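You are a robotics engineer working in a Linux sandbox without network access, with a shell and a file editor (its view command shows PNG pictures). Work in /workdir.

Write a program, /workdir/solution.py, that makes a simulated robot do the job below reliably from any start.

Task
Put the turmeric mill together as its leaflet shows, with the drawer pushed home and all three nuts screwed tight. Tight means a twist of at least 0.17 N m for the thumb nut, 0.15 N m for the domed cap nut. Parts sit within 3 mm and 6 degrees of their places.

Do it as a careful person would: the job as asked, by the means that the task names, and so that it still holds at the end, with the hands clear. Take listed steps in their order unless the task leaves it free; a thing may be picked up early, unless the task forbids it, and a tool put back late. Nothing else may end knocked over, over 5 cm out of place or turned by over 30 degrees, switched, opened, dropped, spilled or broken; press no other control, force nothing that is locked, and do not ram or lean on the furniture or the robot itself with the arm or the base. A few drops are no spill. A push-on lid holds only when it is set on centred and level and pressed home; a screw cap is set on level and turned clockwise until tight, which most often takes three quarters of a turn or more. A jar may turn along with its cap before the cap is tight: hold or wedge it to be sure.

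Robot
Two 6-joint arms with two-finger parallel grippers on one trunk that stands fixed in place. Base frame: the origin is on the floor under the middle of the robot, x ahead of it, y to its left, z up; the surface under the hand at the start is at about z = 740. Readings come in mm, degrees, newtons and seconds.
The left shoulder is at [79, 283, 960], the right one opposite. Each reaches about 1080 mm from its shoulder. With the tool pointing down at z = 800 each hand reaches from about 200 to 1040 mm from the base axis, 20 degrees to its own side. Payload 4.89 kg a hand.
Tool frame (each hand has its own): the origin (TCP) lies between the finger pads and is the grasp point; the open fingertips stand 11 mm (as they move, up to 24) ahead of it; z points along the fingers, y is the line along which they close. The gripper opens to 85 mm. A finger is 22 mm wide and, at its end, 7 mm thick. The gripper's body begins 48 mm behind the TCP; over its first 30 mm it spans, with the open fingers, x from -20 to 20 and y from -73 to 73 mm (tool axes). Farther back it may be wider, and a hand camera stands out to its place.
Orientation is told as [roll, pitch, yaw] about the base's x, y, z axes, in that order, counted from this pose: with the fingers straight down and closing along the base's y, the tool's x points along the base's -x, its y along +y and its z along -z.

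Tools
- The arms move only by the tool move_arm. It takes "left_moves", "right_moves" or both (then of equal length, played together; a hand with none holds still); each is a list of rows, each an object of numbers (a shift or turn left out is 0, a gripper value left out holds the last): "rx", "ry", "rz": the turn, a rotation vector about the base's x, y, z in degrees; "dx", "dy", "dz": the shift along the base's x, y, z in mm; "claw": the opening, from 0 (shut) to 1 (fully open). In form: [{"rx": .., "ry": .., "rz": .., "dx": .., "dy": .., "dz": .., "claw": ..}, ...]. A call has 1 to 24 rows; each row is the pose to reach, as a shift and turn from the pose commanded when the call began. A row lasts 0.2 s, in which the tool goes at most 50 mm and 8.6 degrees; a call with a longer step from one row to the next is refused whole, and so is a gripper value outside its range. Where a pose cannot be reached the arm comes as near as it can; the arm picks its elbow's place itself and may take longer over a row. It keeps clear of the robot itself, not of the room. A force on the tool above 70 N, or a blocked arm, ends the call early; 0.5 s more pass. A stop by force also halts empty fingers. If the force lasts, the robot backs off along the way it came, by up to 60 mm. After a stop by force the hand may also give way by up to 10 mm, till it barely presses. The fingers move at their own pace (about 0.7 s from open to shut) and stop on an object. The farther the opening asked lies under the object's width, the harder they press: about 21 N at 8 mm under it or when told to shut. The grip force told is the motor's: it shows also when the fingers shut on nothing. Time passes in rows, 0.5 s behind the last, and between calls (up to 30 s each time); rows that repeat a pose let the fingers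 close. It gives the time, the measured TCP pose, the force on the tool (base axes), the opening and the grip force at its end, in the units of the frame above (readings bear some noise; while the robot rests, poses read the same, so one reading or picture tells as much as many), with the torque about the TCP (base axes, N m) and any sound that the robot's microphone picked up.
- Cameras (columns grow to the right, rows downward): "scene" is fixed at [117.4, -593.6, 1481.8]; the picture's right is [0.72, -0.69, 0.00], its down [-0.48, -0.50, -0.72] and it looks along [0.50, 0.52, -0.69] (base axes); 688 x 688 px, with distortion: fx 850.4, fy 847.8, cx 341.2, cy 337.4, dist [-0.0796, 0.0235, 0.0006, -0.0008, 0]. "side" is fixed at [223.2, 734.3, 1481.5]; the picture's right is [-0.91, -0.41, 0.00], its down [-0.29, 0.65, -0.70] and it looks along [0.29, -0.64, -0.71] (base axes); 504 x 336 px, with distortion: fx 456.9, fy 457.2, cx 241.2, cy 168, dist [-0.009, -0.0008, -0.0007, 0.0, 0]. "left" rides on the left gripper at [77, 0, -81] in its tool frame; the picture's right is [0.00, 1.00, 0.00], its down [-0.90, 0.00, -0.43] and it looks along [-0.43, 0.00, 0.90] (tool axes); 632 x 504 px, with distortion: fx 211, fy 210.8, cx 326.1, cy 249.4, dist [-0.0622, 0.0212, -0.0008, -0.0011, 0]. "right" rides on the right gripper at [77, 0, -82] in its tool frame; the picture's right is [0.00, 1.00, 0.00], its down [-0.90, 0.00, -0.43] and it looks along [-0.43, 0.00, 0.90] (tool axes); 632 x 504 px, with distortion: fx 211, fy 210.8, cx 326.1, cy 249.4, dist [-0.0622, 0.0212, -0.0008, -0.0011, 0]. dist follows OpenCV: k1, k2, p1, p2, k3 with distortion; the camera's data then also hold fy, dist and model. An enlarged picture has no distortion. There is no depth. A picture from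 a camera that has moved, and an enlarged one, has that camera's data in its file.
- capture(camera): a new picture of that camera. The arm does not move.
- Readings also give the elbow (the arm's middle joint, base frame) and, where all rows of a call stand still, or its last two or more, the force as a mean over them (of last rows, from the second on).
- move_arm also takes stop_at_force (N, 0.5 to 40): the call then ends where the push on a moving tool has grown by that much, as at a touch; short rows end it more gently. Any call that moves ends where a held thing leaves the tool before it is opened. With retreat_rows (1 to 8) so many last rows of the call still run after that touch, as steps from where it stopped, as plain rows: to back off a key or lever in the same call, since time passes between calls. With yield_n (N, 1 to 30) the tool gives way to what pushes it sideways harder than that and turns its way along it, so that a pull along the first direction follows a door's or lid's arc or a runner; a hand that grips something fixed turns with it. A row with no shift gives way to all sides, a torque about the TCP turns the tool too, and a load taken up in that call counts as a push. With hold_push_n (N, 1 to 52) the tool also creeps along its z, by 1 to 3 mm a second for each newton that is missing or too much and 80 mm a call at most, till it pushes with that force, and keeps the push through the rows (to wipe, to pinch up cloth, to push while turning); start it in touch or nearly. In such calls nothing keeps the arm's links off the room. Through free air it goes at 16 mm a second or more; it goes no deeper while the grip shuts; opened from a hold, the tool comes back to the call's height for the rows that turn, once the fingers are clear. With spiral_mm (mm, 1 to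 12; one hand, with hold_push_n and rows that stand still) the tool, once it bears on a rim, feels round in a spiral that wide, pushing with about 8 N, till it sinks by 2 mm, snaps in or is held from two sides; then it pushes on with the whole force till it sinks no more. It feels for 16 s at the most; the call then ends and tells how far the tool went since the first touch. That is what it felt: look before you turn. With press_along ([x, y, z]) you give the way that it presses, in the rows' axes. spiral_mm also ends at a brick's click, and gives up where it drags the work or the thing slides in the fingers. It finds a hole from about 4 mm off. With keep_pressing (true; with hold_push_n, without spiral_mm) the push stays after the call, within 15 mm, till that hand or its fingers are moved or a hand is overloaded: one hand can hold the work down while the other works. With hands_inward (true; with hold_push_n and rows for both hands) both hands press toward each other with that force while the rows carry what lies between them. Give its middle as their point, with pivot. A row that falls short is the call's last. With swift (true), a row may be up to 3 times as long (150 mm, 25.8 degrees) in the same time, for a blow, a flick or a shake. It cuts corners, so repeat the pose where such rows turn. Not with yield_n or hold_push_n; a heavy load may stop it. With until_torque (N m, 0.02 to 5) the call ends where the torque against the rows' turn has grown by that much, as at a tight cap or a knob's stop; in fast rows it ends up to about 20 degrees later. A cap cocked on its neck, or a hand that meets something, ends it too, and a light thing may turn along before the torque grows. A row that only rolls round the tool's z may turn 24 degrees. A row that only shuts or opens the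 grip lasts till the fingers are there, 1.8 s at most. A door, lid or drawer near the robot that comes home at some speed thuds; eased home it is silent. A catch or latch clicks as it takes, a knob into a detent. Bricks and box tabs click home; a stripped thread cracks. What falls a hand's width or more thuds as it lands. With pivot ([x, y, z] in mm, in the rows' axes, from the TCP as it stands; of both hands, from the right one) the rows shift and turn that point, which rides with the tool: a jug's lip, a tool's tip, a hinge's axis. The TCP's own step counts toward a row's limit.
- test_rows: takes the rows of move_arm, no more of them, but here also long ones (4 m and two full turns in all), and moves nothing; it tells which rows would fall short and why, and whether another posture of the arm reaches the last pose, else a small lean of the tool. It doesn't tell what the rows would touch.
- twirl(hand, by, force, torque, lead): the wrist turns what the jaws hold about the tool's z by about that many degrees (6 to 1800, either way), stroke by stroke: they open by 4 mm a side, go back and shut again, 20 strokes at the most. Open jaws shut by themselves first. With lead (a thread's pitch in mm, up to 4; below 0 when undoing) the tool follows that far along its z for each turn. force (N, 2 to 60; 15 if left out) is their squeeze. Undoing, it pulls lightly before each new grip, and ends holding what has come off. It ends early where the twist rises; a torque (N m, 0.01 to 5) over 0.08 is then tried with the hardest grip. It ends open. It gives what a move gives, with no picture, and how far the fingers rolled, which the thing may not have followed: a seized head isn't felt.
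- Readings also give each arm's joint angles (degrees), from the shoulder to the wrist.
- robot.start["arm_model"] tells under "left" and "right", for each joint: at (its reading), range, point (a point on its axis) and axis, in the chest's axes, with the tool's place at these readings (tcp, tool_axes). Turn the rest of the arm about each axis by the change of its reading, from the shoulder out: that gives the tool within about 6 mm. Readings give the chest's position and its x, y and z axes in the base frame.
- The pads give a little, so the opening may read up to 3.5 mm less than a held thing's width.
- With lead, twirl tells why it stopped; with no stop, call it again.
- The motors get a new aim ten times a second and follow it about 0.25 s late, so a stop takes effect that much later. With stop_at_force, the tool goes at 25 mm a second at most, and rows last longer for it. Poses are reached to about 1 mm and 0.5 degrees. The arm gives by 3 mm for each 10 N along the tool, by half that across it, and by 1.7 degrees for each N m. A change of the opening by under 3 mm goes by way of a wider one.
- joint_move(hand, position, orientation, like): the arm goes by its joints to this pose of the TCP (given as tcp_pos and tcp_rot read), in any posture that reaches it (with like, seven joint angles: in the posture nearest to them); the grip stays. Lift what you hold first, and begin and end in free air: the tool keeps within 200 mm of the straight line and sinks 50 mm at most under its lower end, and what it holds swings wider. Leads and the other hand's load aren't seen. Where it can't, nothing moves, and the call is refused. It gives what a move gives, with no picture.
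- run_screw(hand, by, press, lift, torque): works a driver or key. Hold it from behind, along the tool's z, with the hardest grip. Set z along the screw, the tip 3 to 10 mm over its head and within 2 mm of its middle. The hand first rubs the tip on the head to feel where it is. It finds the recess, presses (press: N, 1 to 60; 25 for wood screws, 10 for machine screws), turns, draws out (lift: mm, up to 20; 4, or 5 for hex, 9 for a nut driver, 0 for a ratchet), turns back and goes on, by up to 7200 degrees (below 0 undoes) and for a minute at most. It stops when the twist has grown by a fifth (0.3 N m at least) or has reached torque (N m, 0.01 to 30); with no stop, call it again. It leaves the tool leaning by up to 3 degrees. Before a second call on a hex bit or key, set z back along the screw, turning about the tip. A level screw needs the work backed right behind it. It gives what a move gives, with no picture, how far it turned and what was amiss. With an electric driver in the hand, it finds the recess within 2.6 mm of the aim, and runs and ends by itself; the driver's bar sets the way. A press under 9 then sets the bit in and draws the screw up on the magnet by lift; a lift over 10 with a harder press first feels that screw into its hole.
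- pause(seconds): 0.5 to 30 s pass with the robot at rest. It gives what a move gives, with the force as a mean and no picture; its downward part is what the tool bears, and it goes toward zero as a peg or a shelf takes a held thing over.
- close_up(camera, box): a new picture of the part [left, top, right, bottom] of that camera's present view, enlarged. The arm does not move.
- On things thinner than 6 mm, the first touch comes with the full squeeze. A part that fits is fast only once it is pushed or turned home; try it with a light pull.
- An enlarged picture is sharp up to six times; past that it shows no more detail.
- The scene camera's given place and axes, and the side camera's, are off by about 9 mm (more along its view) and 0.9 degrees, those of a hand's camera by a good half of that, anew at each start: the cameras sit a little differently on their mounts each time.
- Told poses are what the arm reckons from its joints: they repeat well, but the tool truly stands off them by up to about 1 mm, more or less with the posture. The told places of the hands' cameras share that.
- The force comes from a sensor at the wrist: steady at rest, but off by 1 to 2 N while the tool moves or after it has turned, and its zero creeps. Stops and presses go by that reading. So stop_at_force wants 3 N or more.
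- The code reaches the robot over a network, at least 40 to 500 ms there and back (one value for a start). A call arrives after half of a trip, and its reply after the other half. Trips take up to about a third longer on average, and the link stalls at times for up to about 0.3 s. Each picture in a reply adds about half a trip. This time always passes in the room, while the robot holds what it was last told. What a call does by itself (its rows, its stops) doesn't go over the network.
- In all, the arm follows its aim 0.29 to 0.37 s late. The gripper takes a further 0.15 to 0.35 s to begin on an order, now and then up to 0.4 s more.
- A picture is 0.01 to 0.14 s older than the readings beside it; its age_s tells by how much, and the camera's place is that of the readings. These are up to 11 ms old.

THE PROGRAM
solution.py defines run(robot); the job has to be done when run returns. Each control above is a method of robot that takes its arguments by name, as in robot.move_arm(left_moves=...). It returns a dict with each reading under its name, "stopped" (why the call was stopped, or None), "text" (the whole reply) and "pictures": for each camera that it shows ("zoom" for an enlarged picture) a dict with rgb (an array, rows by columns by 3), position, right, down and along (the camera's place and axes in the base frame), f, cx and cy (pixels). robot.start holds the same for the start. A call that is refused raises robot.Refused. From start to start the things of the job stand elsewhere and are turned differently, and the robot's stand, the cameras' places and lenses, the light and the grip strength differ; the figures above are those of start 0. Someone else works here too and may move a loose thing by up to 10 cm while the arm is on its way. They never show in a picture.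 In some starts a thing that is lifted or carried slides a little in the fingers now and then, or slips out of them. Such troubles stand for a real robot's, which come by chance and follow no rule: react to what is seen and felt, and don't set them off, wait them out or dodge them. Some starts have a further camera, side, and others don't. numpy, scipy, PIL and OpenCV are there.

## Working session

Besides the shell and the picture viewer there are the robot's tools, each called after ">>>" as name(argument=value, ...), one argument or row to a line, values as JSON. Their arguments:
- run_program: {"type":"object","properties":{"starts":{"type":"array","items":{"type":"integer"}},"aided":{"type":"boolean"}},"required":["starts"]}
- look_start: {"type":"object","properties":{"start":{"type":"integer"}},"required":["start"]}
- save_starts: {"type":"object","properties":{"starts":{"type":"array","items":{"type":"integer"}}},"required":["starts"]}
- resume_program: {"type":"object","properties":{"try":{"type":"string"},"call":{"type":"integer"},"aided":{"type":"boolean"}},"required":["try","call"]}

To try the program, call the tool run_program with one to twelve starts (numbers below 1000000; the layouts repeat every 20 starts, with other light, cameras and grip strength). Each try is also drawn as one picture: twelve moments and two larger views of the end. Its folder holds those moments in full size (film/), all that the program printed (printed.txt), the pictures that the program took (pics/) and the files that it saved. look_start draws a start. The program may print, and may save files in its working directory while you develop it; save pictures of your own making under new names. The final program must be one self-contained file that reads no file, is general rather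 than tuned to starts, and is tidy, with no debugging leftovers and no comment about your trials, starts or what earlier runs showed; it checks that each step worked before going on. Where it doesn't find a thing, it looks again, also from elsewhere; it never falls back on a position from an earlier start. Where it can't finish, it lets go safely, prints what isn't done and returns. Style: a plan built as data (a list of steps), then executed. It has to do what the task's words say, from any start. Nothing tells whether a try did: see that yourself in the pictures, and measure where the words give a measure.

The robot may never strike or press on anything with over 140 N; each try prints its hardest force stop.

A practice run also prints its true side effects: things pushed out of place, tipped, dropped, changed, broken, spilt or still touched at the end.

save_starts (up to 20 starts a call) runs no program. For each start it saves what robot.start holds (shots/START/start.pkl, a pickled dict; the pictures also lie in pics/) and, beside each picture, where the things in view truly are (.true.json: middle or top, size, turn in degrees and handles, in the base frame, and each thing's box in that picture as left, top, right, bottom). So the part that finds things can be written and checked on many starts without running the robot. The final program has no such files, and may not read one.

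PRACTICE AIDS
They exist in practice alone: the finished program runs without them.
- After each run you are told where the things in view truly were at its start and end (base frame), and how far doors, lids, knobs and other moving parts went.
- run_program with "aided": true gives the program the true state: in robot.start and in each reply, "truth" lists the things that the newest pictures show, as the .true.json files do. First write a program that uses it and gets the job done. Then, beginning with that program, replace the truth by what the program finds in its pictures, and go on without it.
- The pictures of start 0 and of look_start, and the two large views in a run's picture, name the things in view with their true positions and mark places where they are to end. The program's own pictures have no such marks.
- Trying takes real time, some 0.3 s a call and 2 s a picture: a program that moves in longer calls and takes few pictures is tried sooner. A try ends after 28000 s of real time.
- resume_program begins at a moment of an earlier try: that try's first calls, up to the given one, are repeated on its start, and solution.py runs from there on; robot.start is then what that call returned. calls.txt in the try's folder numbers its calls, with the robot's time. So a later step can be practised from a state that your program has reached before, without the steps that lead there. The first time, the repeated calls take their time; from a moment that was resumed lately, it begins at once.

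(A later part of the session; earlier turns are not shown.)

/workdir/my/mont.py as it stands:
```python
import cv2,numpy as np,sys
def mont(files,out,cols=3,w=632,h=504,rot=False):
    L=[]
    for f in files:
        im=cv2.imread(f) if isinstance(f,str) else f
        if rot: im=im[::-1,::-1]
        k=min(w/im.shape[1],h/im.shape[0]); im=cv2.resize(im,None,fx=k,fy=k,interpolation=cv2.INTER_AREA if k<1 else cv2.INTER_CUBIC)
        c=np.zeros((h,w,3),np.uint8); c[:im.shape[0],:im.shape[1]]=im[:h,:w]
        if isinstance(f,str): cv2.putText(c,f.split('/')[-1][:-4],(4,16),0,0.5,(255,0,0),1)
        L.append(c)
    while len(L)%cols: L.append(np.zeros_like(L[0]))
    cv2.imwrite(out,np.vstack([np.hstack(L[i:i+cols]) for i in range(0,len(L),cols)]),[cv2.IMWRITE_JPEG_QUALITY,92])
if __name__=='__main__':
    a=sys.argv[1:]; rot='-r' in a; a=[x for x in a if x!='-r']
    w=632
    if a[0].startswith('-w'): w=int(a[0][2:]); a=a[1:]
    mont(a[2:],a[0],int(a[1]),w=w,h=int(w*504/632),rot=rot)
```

View /workdir/my/a.jpg

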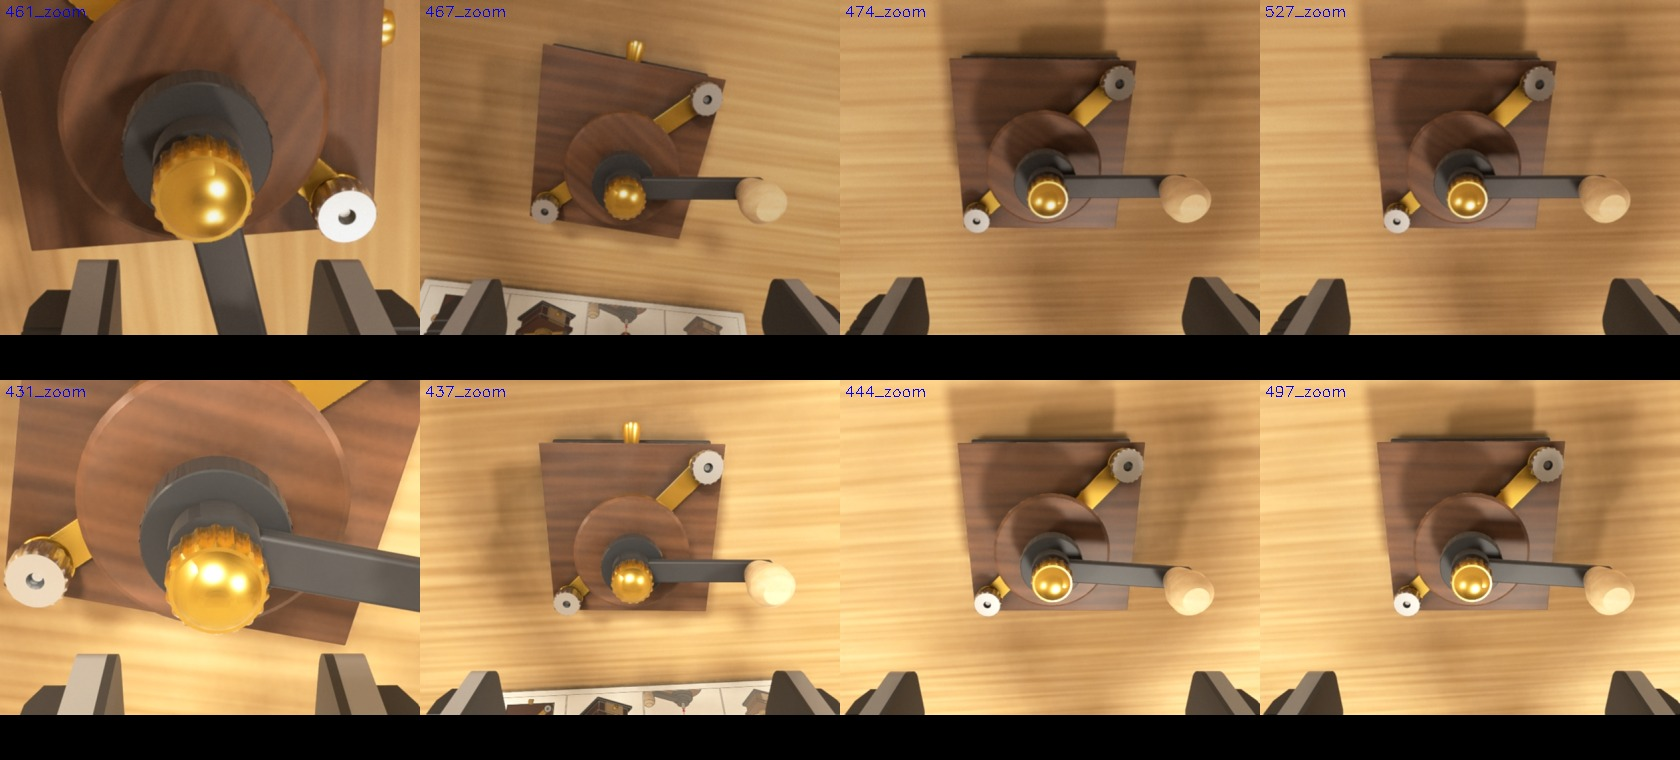

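```bash
cd /workdir/my/src; cat 10_head.py 20_shapes.py
```

```text
"""Puts the turmeric mill together with two arms, guided by the hands' cameras and wrist sensors.

Lengths are in mm, angles in degrees, and heights are counted from the table top.
"""
from dataclasses import dataclass, replace
from functools import cache, cached_property
from itertools import chain, islice, pairwise

import cv2
import numpy as np
from scipy.optimize import least_squares
from scipy.spatial import cKDTree
from scipy.spatial.transform import Rotation

TABLE = 740.0
UP = np.array([0.0, 0.0, 1.0])


class Trouble(Exception):
    """A step did not work, and may be tried again."""


class Missing(Trouble):
    """A part cannot be found, or cannot be taken where it lies."""


# ---------------------------------------------------------------- geometry

def heading(angle):
    return np.array([np.cos(np.radians(angle)), np.sin(np.radians(angle)), 0.0])


def bearing(vector):
    return float(np.degrees(np.arctan2(vector[1], vector[0])))


def wrap(angle, period=360.0):
    return (angle + period / 2) % period - period / 2


def spin(angle):
    return np.column_stack([heading(angle), heading(angle + 90), UP])


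def gap(a, b):
    """Distance as seen from above."""
    return float(np.hypot(a[0] - b[0], a[1] - b[1]))


def at_height(point, z):
    return np.array([point[0], point[1], z], float)


def line(a, b, step=3.0):
    """Samples of a straight edge, each a point and a direction."""
    a, b = np.array(a, float), np.array(b, float)
    length = np.linalg.norm(b - a)
    count = max(2, round(length / step))
    share = (np.arange(count) + 0.5) / count
    return np.hstack([a + np.outer(share, b - a), np.tile((b - a) / length, (count, 1))])


def arc(radius, z, x=0.0, y=0.0, start=0.0, end=360.0, step=3.0):
    """Samples of a level round edge, each a point and a direction."""
    count = max(round((end - start) / 22.5), round(radius * np.radians(end - start) / step))
    angles = start + (end - start) * (np.arange(count) + 0.5) / count
    return np.array([[*(heading(a) * radius + [x, y, z]), *heading(a + 90)] for a in angles])


def frame(x0, x1, y0, y1, z, step=3.0):
    corners = [(x0, y0, z), (x1, y0, z), (x1, y1, z), (x0, y1, z)]
    return np.vstack([line(corners[i - 1], corners[i], step) for i in range(4)])


def slab(x0, x1, y0, y1, z, step=5.0):
    """Points that cover a level rectangle."""
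    xs, ys = (np.linspace(a, b, int(np.ceil((b - a) / step)) + 1) for a, b in ((x0, x1), (y0, y1)))
    return np.array([(x, y, z) for x in xs for y in ys], float)


def disc(radius, z, x=0.0, y=0.0, inner=0.0, step=5.0):
    """Points that cover a level disc or ring."""
    radii = np.linspace(inner, radius, int(np.ceil((radius - inner) / step)) + 1)
    return np.vstack([arc(r, z, x, y, step=step)[:, :3] for r in radii])


def moved(samples, turn, shift):
    """Points, or edge samples, taken into another frame."""
    parts = [samples[:, :3] @ turn.T + shift]
    return np.hstack(parts + [samples[:, 3:] @ turn.T] if samples.shape[1] > 3 else parts)


# ---------------------------------------------------------------- the parts

ANY_TURN = tuple(range(0, 360, 10))


@dataclass(frozen=True)
class Grip:
    """How the fingers take a part."""
    spot: tuple            # where the TCP goes, in the part's frame
    width: float
    opening: float
    turns: tuple = ANY_TURN    # the hand's possible yaws, counted from the part's
    pitch: float = 0.0
    ahead: float = 0.0     # how far the TCP goes past that spot, along the hand's heading
    rough: bool = False    # whether it is good only for moving the part to a free spot

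    def leaning(self, pitch):
        """A rough grip at the same spot, with the hand leaning so far and the fingertips clear of the table."""
        (cosine, sine, _), reach = heading(pitch), tip_reach(self.width)
        height = max(self.spot[2] - reach, 2.5 + 11 * abs(sine)) + reach * cosine
        return replace(self, spot=(*self.spot[:2], height), pitch=pitch, ahead=(16 - reach) * sine, rough=True)


@dataclass(frozen=True, eq=False)
class Round:
    """A round part as a solid, by which it is known and gripped when it has fallen over."""
    corners: tuple         # (radius, height) round its section, from the foot outward and up
    waist: float           # the height along its axis at which the fingers take it then
    tilts: tuple = (90, 180)    # at which it may come to rest

    @cached_property
    def skin(self):
        corners = [(radius, 0, z) for radius, z in self.corners]
        rings = np.vstack([corners] + [line(a, b, 5)[:, :3] for a, b in pairwise(corners)])
        return np.vstack([arc(radius, z, step=5)[:, :3] for radius, _, z in rings])

    def holds(self, points):
        radii, heights = np.array(self.corners).T
        return np.hypot(points[..., 0], points[..., 1]) < np.interp(points[..., 2], heights, radii, 0, 0) - 0.3

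    def creases(self, eye):
        """Samples of the edges and the skyline that show from this point."""
        corners, found = np.array(self.corners, float), []
        bands = np.roll(corners, -1, 0) - corners
        bands /= np.linalg.norm(bands, axis=1, keepdims=True)
        for (radius, z), below, above in zip(corners, np.roll(bands, 1, 0), bands):
            rim = arc(radius, z, step=1.5)
            outward = ((eye - rim[:, :3]) * np.cross(rim[:, 3:], UP)).sum(1)
            first, second = (rise * outward > spread * (eye[2] - z) for spread, rise in (below, above))
            found.append(rim[((first != second) | first & (below @ above < 0.8)) & (radius > 0)])
        for (r0, z0), (r1, z1) in pairwise(self.corners):
            cosine = (r0 + (r1 - r0) / (z1 - z0) * (eye[2] - z0)) / max(gap(eye, (0, 0)), 1) if z1 > z0 else 1
            for side in (1, -1) if abs(cosine) < 1 else ():
                way = heading(bearing(eye) + side * np.degrees(np.arccos(cosine)))
                found.append(line(way * r0 + z0 * UP, way * r1 + z1 * UP, 1.5))
        samples = np.vstack(found)
        rays = (eye - samples[:, :3]) / np.linalg.norm(eye - samples[:, :3], axis=1, keepdims=True)
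        return samples[~self.holds(samples[:, :3] + np.arange(1.0, 30)[:, None, None] * rays).any(0)]

    def outline(self, eye, tilt, *ridges):
        """Level edge samples, on a few levels, that look from this point like its edges when it rests at this tilt."""
        turn, shift = self.resting(tilt)
        samples = moved(np.vstack([self.creases((eye - shift) @ turn), *ridges]), turn, shift)
        rays = (samples[:, :3] - eye) / (samples[:, 2:3] - eye[2])
        points, ways = samples[:, :3] - rays * wrap(samples[:, 2:3], 2), samples[:, 3:] - rays * samples[:, 5:]
        return np.hstack([points.round(3), ways / (np.linalg.norm(ways, axis=1, keepdims=True) + 1e-9)])

    def resting(self, tilt):
        """The turn and shift that lay it on the table with its top tipped toward x and its waist over the origin."""
        turn = Rotation.from_euler('y', tilt, degrees=True).as_matrix()
        return turn, at_height(-self.waist * turn[:, 2], -(self.skin @ turn[2]).min())

    def waist_height(self, tilt):
        return float(moved(self.waist * UP[None], *self.resting(tilt))[0, 2])


@dataclass(frozen=True, eq=False)
class Shape:
    """What a kind of part looks like, standing upright with its foot at the origin."""
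    name: str
    edges: np.ndarray      # edges that show from any side above
    paint: str
    painted: np.ndarray    # points that have that paint
    blocks: tuple          # the tops of convex pieces that together enclose it
    grip: Grip = None
    drums: tuple = ()      # (x, radius, bottom, top) of round pieces, whose outline depends on the view
    period: float = 0.0    # the turn after which it looks the same; 0 if it is round
    match: float = 0.4     # the least score at which it counts as seen
    round: Round = None
    tilt: float = 0.0
    spare_grips: tuple = ()

    @cached_property
    def grips(self):
        return (self.grip,)

    @cached_property
    def rough_grips(self):
        """Grips for a tight spot."""
        grips = self.spare_grips or (self.grip,)
        return tuple(grip.leaning(pitch) for grip in grips for pitch in (0, 12, -12, 30, -30))

    @cached_property
    def rests(self):
        """The shapes that it may have after a fall, the upright one first."""
        return (self, *(fallen(self, tilt) for tilt in (self.round.tilts if self.round else ())))

    def outline(self, eye):
        """Edge samples as seen from this point."""
        found = [self.edges]
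        for x, radius, bottom, top in self.drums:
            toward = bearing(eye - [x, 0, 0])
            half = np.degrees(np.arccos(min(0.9, radius / max(gap(eye, (x, 0)), 1.0))))
            found.append(arc(radius, top, x, 0, step=max(radius / 8, 0.7)))
            if bottom < 4:
                found.append(arc(radius, bottom, x, 0, toward - half, toward + half, 2.0))
            for side in (half, -half):
                foot = heading(toward + side) * radius + [x, 0, 0]
                found.append(line(foot + bottom * UP, foot + top * UP, 5.0))
                found[-1][:, 3:] = heading(bearing(eye - foot))    # looks just like an upright edge from there
        return np.vstack(found)

    @cached_property
    def solid(self):
        return np.vstack(self.blocks)

    @cached_property
    def surround(self):
        """Points on the table a little way round it."""
        points = disc(self.radius + 18, 0)
        distance = cKDTree(self.solid[:, :2]).query(points[:, :2])[0]
        return points[(distance > 10) & (distance < 19)]

    @cached_property
    def radius(self):
        return float(np.hypot(self.solid[:, 0], self.solid[:, 1]).max())

    @cached_property
    def height(self):
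        return float(self.solid[:, 2].max())


class BoxShape(Shape):
    def outline(self, eye):
        """The top plate's edges, and those under it that it doesn't hide."""
        low = np.vstack([frame(-half, half, -half, half, z, 10) for half, z in ((PLATE, 60.5), (75, 12), (75, 0))])
        for z in (62, BOX_TOP):
            crossing = low[:, :2] + (eye[:2] - low[:, :2]) * (z - low[:, 2:3]) / (eye[2] - low[:, 2:3])
            low = low[np.abs(crossing).max(1) > PLATE + (z == BOX_TOP)]
        return np.vstack([self.edges, low])


@dataclass(frozen=True, eq=False)
class Fallen(Shape):
    """A round part, or one with a round piece to take it by, that has fallen over with its top tipped toward its x."""
    upright: Shape = None
    foot: tuple = (0, 0)   # of the whole part, from the round piece's foot
    lean: float = 0.0      # the way in which it has tipped, in the upright part's frame
    ridges: tuple = ()     # the edges of the other pieces, in the round piece's frame
    floor: float = 0.0     # how far the fingers have to stay above the round piece's foot

    @property
    def rests(self):
        return self.upright.rests

    def outline(self, eye):
        return self.round.outline(eye, self.tilt, *self.ridges)

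    @cached_property
    def next_tilt(self):
        """How it rests after it has been turned toward upright as far as a hand can do it in one go."""
        return 90 * ((self.tilt - 15) // 90)

    @cached_property
    def grips(self):
        """The plain grip, and one that leans so that the fingers clear the table both before and after that turn."""
        pitches = (self.tilt - self.next_tilt) * np.array([1, -2]) / 3
        cosines, sines = np.cos(np.radians(pitches)), np.sin(np.radians(pitches))
        heights = np.array([self.round.waist_height(tilt) for tilt in (self.tilt, self.next_tilt)])
        room = np.minimum(heights - [0, self.floor], 20) - [2, -2] - 11 * np.abs(sines)
        aside = np.clip(np.linalg.solve(np.column_stack([cosines, -sines]), room)[1], -7, 7)
        back = tip_reach(self.grip.width) - ((room + aside * sines) / cosines).min()
        spot = (back * sines[0] - aside * cosines[0], 0, heights[0] + back * cosines[0] + aside * sines[0])
        return self.grip, replace(self.grip, spot=spot, turns=(180,), pitch=pitches[0])


@cache
def fallen(upright, tilt):
    """The shape that a round part has when it rests at this tilt."""
    if tilt == 0:
        return upright
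    body, grip = upright.round, upright.grip
    skin, waist = moved(body.skin, *body.resting(tilt)), body.waist_height(tilt)
    inside = moved(body.skin * [0.85, 0.85, 1], *body.resting(tilt))
    grip = Grip((0, 0, max(waist - 8, 2.5) + tip_reach(grip.width)), grip.width, grip.opening, (0, 180))
    spares = [replace(grip, turns=ANY_TURN)] if skin[:, 0].max() < 60 else [
        Grip((x, 0, grip.spot[2]), grip.width, 32, (-30, 0, 30, 150, 180, 210)) for x in (0, 22, 44)]
    shape = Fallen(upright.name, None, upright.paint, inside[inside[:, 2] > waist][::4].round(), (skin,), grip,
                   period=360, match=0.3, round=body, tilt=tilt, spare_grips=tuple(spares), upright=upright)
    return replace(shape, edges=shape.outline(200 * UP))


class HopperShape(Shape):
    @cached_property
    def rests(self):
        """On its side it rests on its flange and its rim, and can roll only till an ear touches the table."""
        side = fallen(self, 81)
        return self, replace(side, blocks=(*side.blocks, slab(-50, -36, -90, 90, 70)), spare_grips=(), lean=90)


class CrankShape(Shape):
    @cached_property
    def rests(self):
        return self, self.lying(1), self.lying(-1)

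    def lying(self, side):
        """The crank on one of its sides, where it rests on the knob's flank and the hub's rim."""
        def from_knob(samples):
            return moved(samples, spin(-90 * side), [0, side * KNOB_X, 0])

        knob = fallen(KNOB, 79)
        ridges = [arc(12, z, start=90 + 90 * side, end=270 + 90 * side, step=1.5) for z in (0, 10)]
        ridges += [line((10, -7.3 * side, z), (82, -7.3 * side, z), 1.5) for z in (0, 5)]
        flank = np.vstack([line((14, -7.3 * side, 2.5), (80, -7.3 * side, 2.5)), ridges[0][::2] + [0, 0, 5, 0, 0, 0]])
        flank, bulk = (moved(from_knob(points[:, :3]), *KNOB.round.resting(knob.tilt))
                       for points in (flank, np.vstack(ridges)))
        spares = (knob.grip, Grip((-7, 0, 25), 37, 56, (90, 270)), Grip((-20, side * KNOB_X, 27), 10, 28, (90, 270)))
        shape = replace(knob, name=self.name, paint=self.paint, painted=flank.round(), blocks=(*knob.blocks, bulk[::3]),
                        match=0.45, spare_grips=spares, upright=self, foot=(0, side * KNOB_X), lean=90 * side,
                        ridges=(from_knob(np.vstack(ridges)),), floor=9)
        return replace(shape, edges=shape.outline(200 * UP))


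BOX_TOP, PLATE = 77.1, 71.82
KNOB_X = 76.5
STUD = 79.2

BOX = BoxShape(
    'box', np.vstack([frame(-PLATE, PLATE, -PLATE, PLATE, BOX_TOP, 5), arc(24.56, BOX_TOP)]),
    'brown', disc(62, BOX_TOP, inner=32, step=10),
    (slab(-72, 72, -72, 72, BOX_TOP), frame(-75, 75, -75, 75, 12, 5)[:, :3],
     disc(3, 94, 56, 56), disc(3, 94, -56, -56)), period=90)
DRAWER = Shape(
    'drawer', np.vstack([frame(-27.9, 27.9, -31, 55.4, 34), frame(-24, 24, -31, 51.4, 34),
                         frame(-35.7, 35.7, -38.8, -31, 42.6)]),
    'brass', slab(-3, 3, -55, -49, 24, 3),
    (slab(-28, 28, -31, 55, 34), slab(-36, 36, -39, -31, 43), slab(-7, 7, -56, -39, 28)),
    Grip((0, -35, 36), 71.4, 81, (90, 270)), period=360, match=0.33,
    spare_grips=(*(Grip((0, y, 34), 55.8, 68, (90, 270)) for y in (0, 36)), Grip((0, -35, 55), 8, 26, (0, 180))))
RING = Shape(
    'ring burr', np.vstack([arc(22.6, 30.4), arc(19.3, 30.4)]),
    'grey', arc(21, 30.4)[:, :3], (disc(24, 30),), Grip((0, 0, 41.5), 47, 66),
    round=Round(((16, 0), (22.6, 0), (23.8, 1.3), (23.8, 29.1), (22.6, 30.4), (19.3, 30.4)), 15))
SHAFT = Shape(
    'burr shaft', arc(14.2, 1.2, step=3),
    'dark', disc(12, 1.2, inner=6, step=3), (disc(15, 25), disc(6, 126)), Grip((0, 0, 97), 11.5, 40),
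    drums=((0, 6, 26, 102.5), (0, 2.9, 113, 125)), match=0.33,
    round=Round(((0, 0), (14.6, 0), (6, 25), (6, 102.5), (5, 102.5), (5, 111), (2.9, 111), (2.9, 126), (0, 126)), 48,
                (95.3,)))
HOPPER = HopperShape(
    'hopper', np.vstack([arc(40, 52), arc(36, 52, step=6)] + [
        samples for side, turn in ((1, 0), (-1, 180)) for samples in (
            arc(11.4, 4, side * STUD, 0, turn - 125, turn + 125, 2), arc(3.9, 4, side * STUD),
            line((side * 50, 8, 4), (side * 70, 8, 4)), line((side * 50, -8, 4), (side * 70, -8, 4)))]),
    'brass', np.vstack([arc(37, 52, step=10)[:, :3], slab(55, 73, -4, 4, 4), slab(-73, -55, -4, 4, 4)]),
    (disc(40, 52), slab(-90, 90, -11, 11, 4)),
    Grip((0, 0, 48.6), 79.3, 85, (*range(-50, 51, 10), *range(130, 231, 10)), -30), period=180,
    spare_grips=(Grip((0, 0, 51), 79.3, 85),),
    round=Round(((25, 0), (33.4, 0), (33.4, 4), (28.6, 4), (28.6, 27), (40, 40.5), (40, 52), (36, 52)), 46))
THUMB_NUT = Shape(
    'thumb nut', np.vstack([arc(11.1, 16, step=2), arc(3.3, 16)]),
    'grey', disc(9, 16, inner=6, step=3), (disc(12, 16),), Grip((0, 0, 29), 23.3, 40), match=0.65,
    round=Round(((3.3, 0), (8.4, 0), (8.4, 3.5), (11.3, 3.5), (11.3, 16), (3.3, 16)), 10))
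LID = Shape(
    'lid', np.vstack([arc(41, 9), arc(13.7, 25.6), arc(6.5, 25.6)]),
    'brown', disc(36, 9, inner=20, step=8), (disc(41, 11), disc(14, 26)), Grip((0, 0, 38), 27.5, 45))
COLLAR = Shape(
    'collar', np.vstack([arc(20, 12.5), arc(6.6, 12.5)]),
    'black', disc(17, 12.5, inner=10, step=4), (disc(20, 13),), Grip((0, 0, 25.5), 39.5, 56),
    drums=((0, 20, 0, 12),), match=0.5, round=Round(((6.6, 0), (20, 0), (20, 12.5), (6.6, 12.5)), 6.25, (90,)))
KNOB = Shape(
    'knob', None, 'wood', None, (), Grip((0, 0, 27), 23.7, 45),
    round=Round(((0, 5), (8.4, 5), (12.2, 26), (8, 37), (0, 37)), 25))
CRANK = CrankShape(
    'crank', np.vstack([arc(12, 10, step=2), line((14, 7.3, 4), (60, 7.3, 4)),
                        line((14, -7.3, 4), (60, -7.3, 4)), arc(12.2, 26, KNOB_X)]),
    'black', np.vstack([slab(14, 56, -3, 3, 4), arc(8.5, 10)[:, :3]]),
    (disc(12, 10), slab(0, 84, -7, 7, 5), disc(12, 37, 76)), Grip((24, 0, 26.3), 14, 32, (0, 180)),
    drums=((0, 12, 0, 10),), period=360, match=0.45,
    spare_grips=(*(Grip((x, 0, 26.3), 14, 26, (0, 180)) for x in (24, 48)), Grip((KNOB_X, 0, 38), 23.7, 40)))
CRANK_ARM = replace(CRANK, edges=np.vstack([line((20, y, 4), (62, y, 4), 1.5) for y in (7.3, -7.3)]),
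                    painted=slab(20, 56, -3, 3, 4), drums=())
CAP_NUT = Shape(
    'cap nut', arc(11, 16),
    'brass', disc(9, 16, step=3), (disc(12, 21),), Grip((0, 0, 28), 23.3, 40), drums=((0, 11, 3, 16),),
    round=Round(((3.3, 0), (8.4, 0), (8.4, 3.5), (11.3, 3.5), (11.3, 15), (9, 18.3), (5, 20.3), (0, 21)), 9,
                (90, 120, 135, 150, 165, 180)))

LOOSE_PARTS = (HOPPER, DRAWER, LID, CRANK, RING, COLLAR, SHAFT, CAP_NUT, THUMB_NUT, THUMB_NUT)


def on_box(place):
    """Whether a loose part with its foot here lies on the box's top, and not on the table."""
    return place[2] > TABLE + BOX_TOP / 2


@dataclass(eq=False)
class Part:
    """One part, with the place of its foot as far as that is known."""
    shape: Shape
    place: np.ndarray = None
    yaw: float = 0.0
    score: float = 0.0     # how well it matched the picture
    clarity: float = 0.0   # the same, by its outline alone
    fitted: bool = False
    last: np.ndarray = None    # where it was when it got lost
    slides: int = 0        # how often it has seemed to slide in the fingers

    def lose(self, near):
        self.place, self.last = None, near

    def world(self, samples):
        return moved(np.atleast_2d(np.asarray(samples, float)), spin(self.yaw), self.place)

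    def point(self, x, y, z):
        return self.world([x, y, z])[0]

    def local(self, points):
        return (points - self.place) @ spin(self.yaw)


# ---------------------------------------------------------------- the hand

TILT = np.radians(25.5)
CAMERA_AXES = np.array([[0, -np.cos(TILT), -np.sin(TILT)], [1, 0, 0], [0, -np.sin(TILT), np.cos(TILT)]])
CAMERA_PLACE = np.array([77.0, 0.0, -81.0])
FULL_OPEN = 85.0
PAD_EDGES = np.vstack([
    samples for y in (42.65, -42.65) for samples in (
        line((-5, y, 11.35), (5, y, 11.35), 0.8), line((-11, y, -13.65), (-11, y, 4.35), 1.5),
        line((9.77, y + np.sign(y), 9.35), (9.77, y + 5.5 * np.sign(y), 9.35), 0.6))])


def tip_reach(opening):
    """How far the fingertips stand ahead of the TCP."""
    return -32.3 + np.sqrt(57.15 ** 2 - (opening / 2 - 5.5) ** 2)


def gripper_blocks(opening):
    """Points on each finger and on the palm, in tool axes."""
    rings = [slab(-half, half, opening / 2, opening / 2 + thick, tip_reach(opening) - back, 7)
             for back, half, thick in ((0, 11, 7), (8, 11, 9), (17, 11, 14), (27, 13, 19), (37, 14, 26), (48, 16, 31))]
    span = 63 + 10 * opening / FULL_OPEN
    rings.append(slab(-18, 18, opening / 2, (opening / 2 + 31 + span) / 2 + 3, tip_reach(opening) - 60, 7))
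    palm = [slab(-20, 20, -span, span, z, 12) for z in (-48, -63, -78)] + [arc(38, -68, step=12)[:, :3]]
    return [np.vstack(rings), np.vstack(rings) * [1, -1, 1], np.vstack(palm)]


@cache
def hand_points(opening):
    """Points on the gripper, the camera and the wrist, in tool axes."""
    wrist = [arc(45, z, step=14)[:, :3] for z in (-80, -105, -135, -165, -195)]
    camera = [slab(50, 102, -26, 26, z, 13) for z in (-70, -95)]
    return np.vstack(gripper_blocks(opening) + wrist + camera)
```

```bash
cd /workdir; sed -n 1,30p runs/030_start120/calls.txt | cut -c1-200; cat runs/030_start118/pics/527_zoom.json; cat my/rd.py | head -60
```

```text
1 2.2 s move_arm
2 2.4 s close_up
3 2.7 s close_up
4 4.7 s move_arm
5 4.9 s close_up
6 5.2 s close_up
7 7.1 s move_arm
8 7.3 s close_up
9 7.7 s close_up
10 10.8 s move_arm
11 15.0 s move_arm
12 15.2 s close_up
13 19.0 s move_arm
14 19.2 s close_up
15 22.8 s move_arm
16 23.0 s close_up
17 26.5 s move_arm
18 26.7 s close_up
19 30.5 s move_arm
20 30.7 s close_up
21 34.1 s move_arm
22 34.4 s close_up
23 37.9 s move_arm
24 38.1 s close_up
25 58.3 s move_arm
26 58.5 s close_up
27 59.9 s move_arm
28 63.9 s move_arm
29 65.4 s move_arm
30 67.4 s move_arm
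{"position": [745.1, -62.5, 1111.9], "right": [-0.028, -0.9996, -0.0031], "down": [-0.9021, 0.0239, 0.4308], "along": [-0.4305, 0.0149, -0.9025], "f": 511.9, "cx": 293.3, "cy": 344.6, "age_s": 0.021}"""run data: pic(run,call) -> path; view(run,call) -> View; CLI: python3 rd.py [-wN] out cols run:call,call ..."""
import glob,pickle,sys,re,cv2,numpy as np,functools
@functools.cache
def table(run):
    d=f'/workdir/runs/{run}'
    calls=[int(l.split()[0]) for l in open(d+'/log.txt') if re.match(r'\d+ close_up',l)]
    files=sorted(glob.glob(d+'/pics/*_zoom.png'),key=lambda f:int(f.split('/')[-1].split('_')[0]))
    return dict(zip(calls[::-1],files[::-1]))
def pic(run,call): return table(run)[call]
@functools.cache
def records(run): return pickle.load(open(f'/workdir/runs/{run}/views.pkl','rb'))
def view(run,call,rgb=True):
    import sol
    R=[r for r in records(run) if r[0]==call]; v=sol.View.__new__(sol.View); v.__dict__.update(R[0][1]); v.hand,v.truth=R[0][3]
    v.mount=[r[2] for r in records(run) if r[3][0]==v.hand][-1].copy(); v.guesses=[r[3] for r in R[1:]]
    if rgb: v.rgb=cv2.imread(pic(run,call))[:,:,::-1].copy()
    return v
if __name__=='__main__':
    from mont import mont
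    a=sys.argv[1:]; w=480
    if a[0].startswith('-w'): w=int(a[0][2:]); a=a[1:]
    L=[]
    for s in a[2:]:
        r,c=s.split(':')
        for k in c.split(','):
            im=cv2.imread(pic(r,int(k))); cv2.putText(im,f'{r}:{k}',(4,20),0,0.7,(255,0,0),2); L.append(im)
    mont(L,a[0],int(a[1]),w=w,h=int(w*504/632))
```

```bash
cd /workdir/my/src; cat 40_arm.py
```

```text
# ---------------------------------------------------------------- the arms

FAST, GENTLE, CAREFUL = 45.0, 5.0, 2.0    # mm to a row
ARM_SPAN = 817.0
WRIST_TWIST = 166.0
MOST_ROWS = 24
UNDER_JOINT = disc(65, -58, step=18)


@dataclass(frozen=True)
class Pose:
    """A pose of a hand. Its camera trails the heading yaw; a positive pitch points the fingers that way."""
    place: np.ndarray
    yaw: float
    pitch: float = 0.0

    @cached_property
    def turn(self):
        return Rotation.from_euler('xyz', [0, -self.pitch, self.yaw], degrees=True)

    @cached_property
    def tool(self):
        return self.turn.as_matrix() * [-1, 1, -1]

    def shifted(self, shift):
        return replace(self, place=self.place + shift)

    def at(self, z):
        return replace(self, place=at_height(self.place, z))

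    def toward(self, goal, share):
        return Pose(self.place + (goal.place - self.place) * share, self.yaw + (goal.yaw - self.yaw) * share,
                    self.pitch + (goal.pitch - self.pitch) * share)

    def angle_to(self, goal):
        return float(np.hypot(goal.yaw - self.yaw, goal.pitch - self.pitch))

    def resembles(self, other):
        """Whether the fingers stand about the same way in both poses."""
        angle = abs(wrap(self.yaw - other.yaw, 180)) + abs(self.pitch - other.pitch)
        return gap(self.place, other.place) < 8 and angle < 15

    def steps_to(self, goal, step):
        count = int(max(np.linalg.norm(goal.place - self.place) / step, self.angle_to(goal) / 7.8)) + 1
        return [self.toward(goal, (k + 1) / count) for k in range(count)]


@dataclass
class Hold:
    """A part in the fingers: its foot from the TCP, in axes that turn with the hand, and its yaw from the hand's."""
    part: Part
    offset: np.ndarray
    turn: float
    pitch: float
    rough: bool = False

    @classmethod
    def of(cls, part, pose):
        return cls(part, (part.place - pose.place) @ spin(pose.yaw), part.yaw - pose.yaw, pose.pitch)

    def part_at(self, pose):
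        return Part(self.part.shape, pose.place + spin(pose.yaw) @ self.offset, pose.yaw + self.turn)

    def pose_for(self, place, yaw):
        """The hand's pose that gives the part this place and yaw."""
        return Pose(place - spin(yaw - self.turn) @ self.offset, yaw - self.turn, self.pitch)

    def body(self, pose):
        solid = self.part.shape.solid
        points = moved(np.vstack([solid, solid * [1, 1, 0]]), spin(self.turn), self.offset)
        return moved(points, replace(pose, pitch=pose.pitch - self.pitch).turn.as_matrix(), pose.place)

    def tipped(self):
        """The same hold on a fallen part, once the hand has leaned over to turn it toward upright."""
        shape = self.part.shape
        angle = shape.next_tilt - shape.tilt
        waist = Pose(None, 0, angle).turn.apply(self.offset + shape.round.waist_height(shape.tilt) * UP)
        foot = waist + spin(self.turn) @ at_height(shape.foot, -shape.round.waist_height(shape.next_tilt))
        return Hold(Part(fallen(shape.upright, shape.next_tilt)), foot, self.turn - shape.lean, self.pitch + angle)


class Arm:
    """One arm with its gripper and camera. Keeps track of the pose that it was last told to take."""

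    def __init__(self, robot, name, readings):
        self.robot, self.name, self.readings = robot, name, readings
        self.side = 1 if name == 'left' else -1
        self.shoulder = np.array(readings['chest position']) + robot.start['arm_model'][name]['point'][0]
        self.mount, self.table = np.zeros(6), TABLE
        self.hold, self.opening, self.parked, self.busy = None, FULL_OPEN, False, False
        self.lens = robot.start['pictures'][name]
        self.aim, self.turn = None, None
        self.adopt_pose()

    def read(self, what):
        return np.array(self.readings[f'{self.name}_{what}'], float)

    def call(self, control, **arguments):
        try:
            reply = getattr(self.robot, control)(**arguments)
        except self.robot.Refused as refusal:
            raise Trouble(f'the robot refused {control}: {refusal}') from refusal
        self.readings.update(reply)
        return reply

    def measured_turn(self):
        return Rotation.from_euler('xyz', self.read('tcp_rot'), degrees=True)

    def measured(self):
        """The pose that the arm reads, with the yaw counted through whole turns as the wrist stands."""
        _, pitch, yaw = self.read('tcp_rot')
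        joints = self.read('joint angles')
        rough = self.side * (joints[-1] - joints[0])
        return Pose(self.read('tcp_pos'), rough + wrap(yaw - rough), -pitch)

    def adopt_pose(self):
        self.aim, self.turn = self.measured(), self.measured_turn()

    def wrist(self, pose):
        """The arm's bearing in this pose, the way that its last link points, and the ends of its wrist's links."""
        last = pose.place - 242 * pose.tool[:, 2]
        reach = last - self.shoulder
        azimuth = bearing(reach) + self.side * np.degrees(np.arcsin(134 / max(np.hypot(*reach[:2]), 135)))
        across = heading(azimuth + 90)
        outward = np.cross(pose.tool[:, 2], across)
        outward /= np.linalg.norm(outward)
        return azimuth, outward, (last, last - 100 * outward, last - 100 * outward + self.side * 134 * across)

    def posture(self, pose):
        """How much stretch the arm has left in this pose, its bearing, and how far its wrist is twisted."""
        azimuth, outward, links = self.wrist(pose)
        twist = bearing(-pose.tool[:, 0] @ np.column_stack([outward, np.cross(outward, pose.tool[:, 2])]))
        return ARM_SPAN - np.linalg.norm(links[-1] - self.shoulder), azimuth, twist

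    def reaches(self, pose):
        stretch, _, twist = self.posture(pose)
        return (8 < stretch < 620 and abs(twist) < WRIST_TWIST and self.side * pose.place[1] > -240
                and self.wrist(pose)[2][-1][2] > TABLE + 110)

    def unwound(self, pose):
        """The same pose, with the yaw counted as the wrist has to take it."""
        _, azimuth, twist = self.posture(pose)
        return replace(pose, yaw=azimuth + twist + wrap(pose.yaw - azimuth - twist))

    def grounded(self, place):
        """A loose part's place, at the height that this arm reckons for what it lies on."""
        return at_height(place, self.table + BOX_TOP * on_box(place))

    def within_reach(self, pose):
        inward = heading(bearing(self.shoulder - pose.place))
        while self.posture(pose)[0] < 5 and gap(pose.place, self.shoulder) > 400:
            pose = pose.shifted(3 * inward)
        return pose

    def hull(self, pose, opening):
        """Points on the hand in this pose, and under the wrist if the hand leans so far that the wrist is low."""
        points = [moved(hand_points(round(opening)), pose.tool, pose.place)]
        if abs(pose.pitch) > 40:
            points += [UNDER_JOINT + joint for joint in self.wrist(pose)[2]]
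        return np.vstack(points)

    def body(self, pose, opening=None):
        """Points on the hand in this pose, and on what it holds."""
        points = self.hull(pose, self.opening if opening is None else opening)
        return points if self.hold is None else np.vstack([points, self.hold.body(pose)])

    def rows(self, poses, opening=None):
        grip = {} if opening is None else {'claw': opening / FULL_OPEN}
        steps = [np.r_[pose.place - self.aim.place, (pose.turn * self.turn.inv()).as_rotvec(degrees=True)]
                 for pose in poses]
        return [dict(zip(('dx', 'dy', 'dz', 'rx', 'ry', 'rz'), map(float, step)), **grip) for step in steps]

    def arrive(self, pose, free):
        """Notes the new aim. In free air the readings wear away what the bookkeeping has got wrong."""
        share = 0.3 if free else 0.0
        error = (self.measured_turn() * pose.turn.inv()).as_rotvec()
        miss = self.read('tcp_pos') - pose.place
        if np.linalg.norm(miss) > 12 or np.degrees(np.linalg.norm(error)) > 5:
            self.adopt_pose()
            raise Trouble(f'the {self.name} arm fell short')
        self.aim, self.turn = pose.shifted(share * miss), Rotation.from_rotvec(share * error) * pose.turn

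    def halted(self, goal):
        """Notes where a stop has left the aim, which is on the way to the goal unless the hand gave way."""
        now = self.measured()
        way = (goal.place - self.aim.place) / (np.linalg.norm(goal.place - self.aim.place) + 1e-9)
        on_way = self.aim.place + way * ((now.place - self.aim.place) @ way)
        if np.linalg.norm(now.place - on_way) < 1.2 and self.aim.angle_to(goal) < 0.7:
            self.aim = replace(self.aim, place=on_way)
        else:
            self.adopt_pose()

    def check_hold(self, since):
        if self.hold and self.read('width') < (4 if self.hold.rough else self.hold.part.shape.grip.width - 7):
            part, self.hold = self.hold.part, None
            part.lose((since + self.read('tcp_pos')) / 2)
            raise Trouble(f'the {part.shape.name} has slipped out of the fingers')

    def move(self, *goals, step=FAST, opening=None, feel=None):
        """Goes through the goals in straight lines. With feel it stops at that force, and tells whether it did."""
        poses = [self.aim]
        for goal in goals:
            poses += poses[-1].steps_to(goal, step) + [goal] * (step == FAST)
        poses = [self.within_reach(pose) for pose in poses[1:]]
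        guard = {} if feel is None else {'stop_at_force': feel}
        self.parked = False
        self.opening = self.opening if opening is None else opening
        for first in range(0, len(poses), MOST_ROWS):
            batch, since = poses[first:first + MOST_ROWS], self.aim.place
            stopped = self.call('move_arm', **{f'{self.name}_moves': self.rows(batch, opening)}, **guard)['stopped']
            if stopped:
                self.halted(batch[-1])
            else:
                self.arrive(batch[-1], free=step == FAST and first + MOST_ROWS >= len(poses))
            self.check_hold(since)
            if stopped and feel is None:
                raise Trouble(f'the {self.name} arm was stopped: {stopped}')
            if stopped:
                return True
        return False

    def open(self, opening):
        self.hold, self.opening = None, opening
        self.call('move_arm', **{f'{self.name}_moves': [{'claw': opening / FULL_OPEN}]})

    def shut(self):
        self.call('move_arm', **{f'{self.name}_moves': [{'claw': 0.0}]})
        self.opening = float(self.read('width'))
        return self.opening

    def roll(self, goal, opening, step=23.5, torque=None):
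        """Sets the fingers, shifts the upright hand to the goal and turns it. Tells whether the torque stopped it."""
        angle, way = goal.yaw - self.aim.yaw, goal.place - self.aim.place
        count, shift = int(abs(angle) / step) + 1, dict(zip(('dx', 'dy', 'dz'), map(float, way)))
        rows = [{'claw': opening / FULL_OPEN}] + [shift] * 2 * bool(np.linalg.norm(way) > 1)
        rows += [dict(shift, rz=float(angle * k / count)) for k in range(1, count + 1)]
        guard = {} if torque is None else {'until_torque': torque}
        stopped = self.call('move_arm', **{f'{self.name}_moves': rows}, **guard)['stopped']
        self.hold, self.opening = None, float(self.read('width'))
        if stopped:
            self.call('pause', seconds=0.5)
            self.adopt_pose()
            if torque is None or 'torque' not in stopped:
                raise Trouble(f'the {self.name} hand was stopped: {stopped}')
        else:
            self.aim = replace(self.aim, place=goal.place, yaw=goal.yaw)
            self.turn = Rotation.from_euler('z', angle, degrees=True) * self.turn
        return bool(stopped)

    def twist(self, readings=1):
        """The torque about the upright that the wrist feels, as the mean of so many readings."""
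        twists = [self.read('ft_torque')[2]]
        while len(twists) < readings:
            self.call('pause', seconds=0.5)
            twists.append(self.read('ft_torque')[2])
        return float(np.mean(twists))

    def view(self, window):
        picture = self.call('close_up', camera=self.name, box=[int(edge) for edge in window])['pictures']['zoom']
        return View(picture, self.read('tcp_pos'), float(self.read('width')), self.mount)

    def look_at(self, points):
        """A picture, enlarged so far that it just holds these points."""
        pose = self.measured()
        seen = (points - pose.place - pose.tool @ (CAMERA_PLACE + self.mount[:3])) @ pose.tool @ CAMERA_AXES
        size = np.array(self.lens['rgb'].shape[1::-1])
        pixels = seen[:, :2] / np.maximum(seen[:, 2:], 5) * self.lens['f'] + [self.lens['cx'], self.lens['cy']]
        low, high = np.clip(pixels.min(0) - 8, 0, size), np.clip(pixels.max(0) + 8, 0, size)
        span = size * np.clip(((high - low) / size).max(), 0.2, 0.9)
        corner = np.clip((low + high - span) / 2, 0, size - span)
        return self.view([*corner, *(corner + span)])


def move_both(goals, opening=None):
    """Moves several arms at once through free air, each straight to its goal."""
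    count = max(len(arm.aim.steps_to(goal, FAST)) for arm, goal in goals.items())
    starts = {arm: arm.aim for arm in goals}
    for first in range(0, count + 1, MOST_ROWS):
        shares = np.minimum(np.arange(first + 1, min(first + MOST_ROWS, count + 1) + 1) / count, 1)
        paths = {arm: [starts[arm].toward(goal, share) for share in shares] for arm, goal in goals.items()}
        rows = {f'{arm.name}_moves': arm.rows(path, opening) for arm, path in paths.items()}
        stopped = next(iter(goals)).call('move_arm', **rows)['stopped']
        for arm, path in paths.items():
            arm.parked, arm.opening = False, arm.opening if opening is None else opening
            if stopped:
                arm.adopt_pose()
            else:
                arm.arrive(path[-1], free=shares[-1] == 1)
        if stopped:
            raise Trouble(f'the arms were stopped: {stopped}')
```

```bash
cd /workdir/my; python3 -c "
import mont
mont.mont(['../runs/030_start120/pics/%03d_zoom.png'%k for k in (92,98,101,114,117,120,122,125,127,131,134,137,139,141,145,147)],'a.jpg',4,w=420,h=336)
"; sed -n 85,150p ../runs/030_start120/calls.txt | tr '\n' ';'; ls ../runs/030_start120/ ../runs/030_start120/film
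```

```text
85 185.4 s move_arm;86 188.5 s move_arm;87 190.1 s move_arm;88 191.5 s move_arm;89 192.9 s move_arm;90 194.8 s move_arm;91 195.0 s close_up;92 197.9 s move_arm;93 198.2 s close_up;94 200.9 s move_arm;95 203.1 s move_arm;96 203.3 s close_up;97 206.8 s move_arm;98 207.0 s close_up;99 212.3 s move_arm;100 212.6 s close_up;101 218.6 s move_arm;102 218.8 s close_up;103 222.6 s move_arm;104 228.1 s move_arm;105 228.3 s close_up;106 232.5 s move_arm;107 237.2 s move_arm;108 237.4 s close_up;109 240.7 s move_arm;110 240.9 s close_up;111 248.2 s move_arm;112 248.4 s close_up;113 253.2 s move_arm;114 253.4 s close_up;115 257.3 s move_arm;116 261.9 s move_arm;117 262.1 s close_up;118 265.0 s move_arm;119 265.3 s close_up;120 269.2 s move_arm;121 269.4 s close_up;122 273.5 s move_arm;123 275.7 s move_arm;124 275.9 s close_up;125 278.5 s move_arm;126 280.8 s move_arm;127 281.0 s close_up;128 284.2 s move_arm;129 284.4 s close_up;130 287.0 s move_arm;131 289.2 s move_arm;132 289.4 s close_up;133 293.3 s move_arm;134 293.4 s close_up;135 298.6 s move_arm;136 301.4 s move_arm;137 301.6 s close_up;138 304.6 s move_arm;139 304.8 s close_up;140 310.2 s move_arm;141 310.4 s close_up;142 315.7 s move_arm;143 315.9 s close_up;144 321.8 s move_arm;145 324.8 s move_arm;146 325.0 s close_up;147 330.6 s move_arm;148 331.0 s close_up;149 335.1 s move_arm;150 336.8 s move_arm;../runs/030_start120/:
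calls.txt
film
film.png
pics
printed.txt
solution.py

../runs/030_start120/film:
00_0s.png
01_71s.png
02_110s.png
03_175s.png
04_289s.png
05_408s.png
06_633s.png
07_831s.png
08_1026s.png
09_1268s.png
10_1491s.png
11_1807s.png
```

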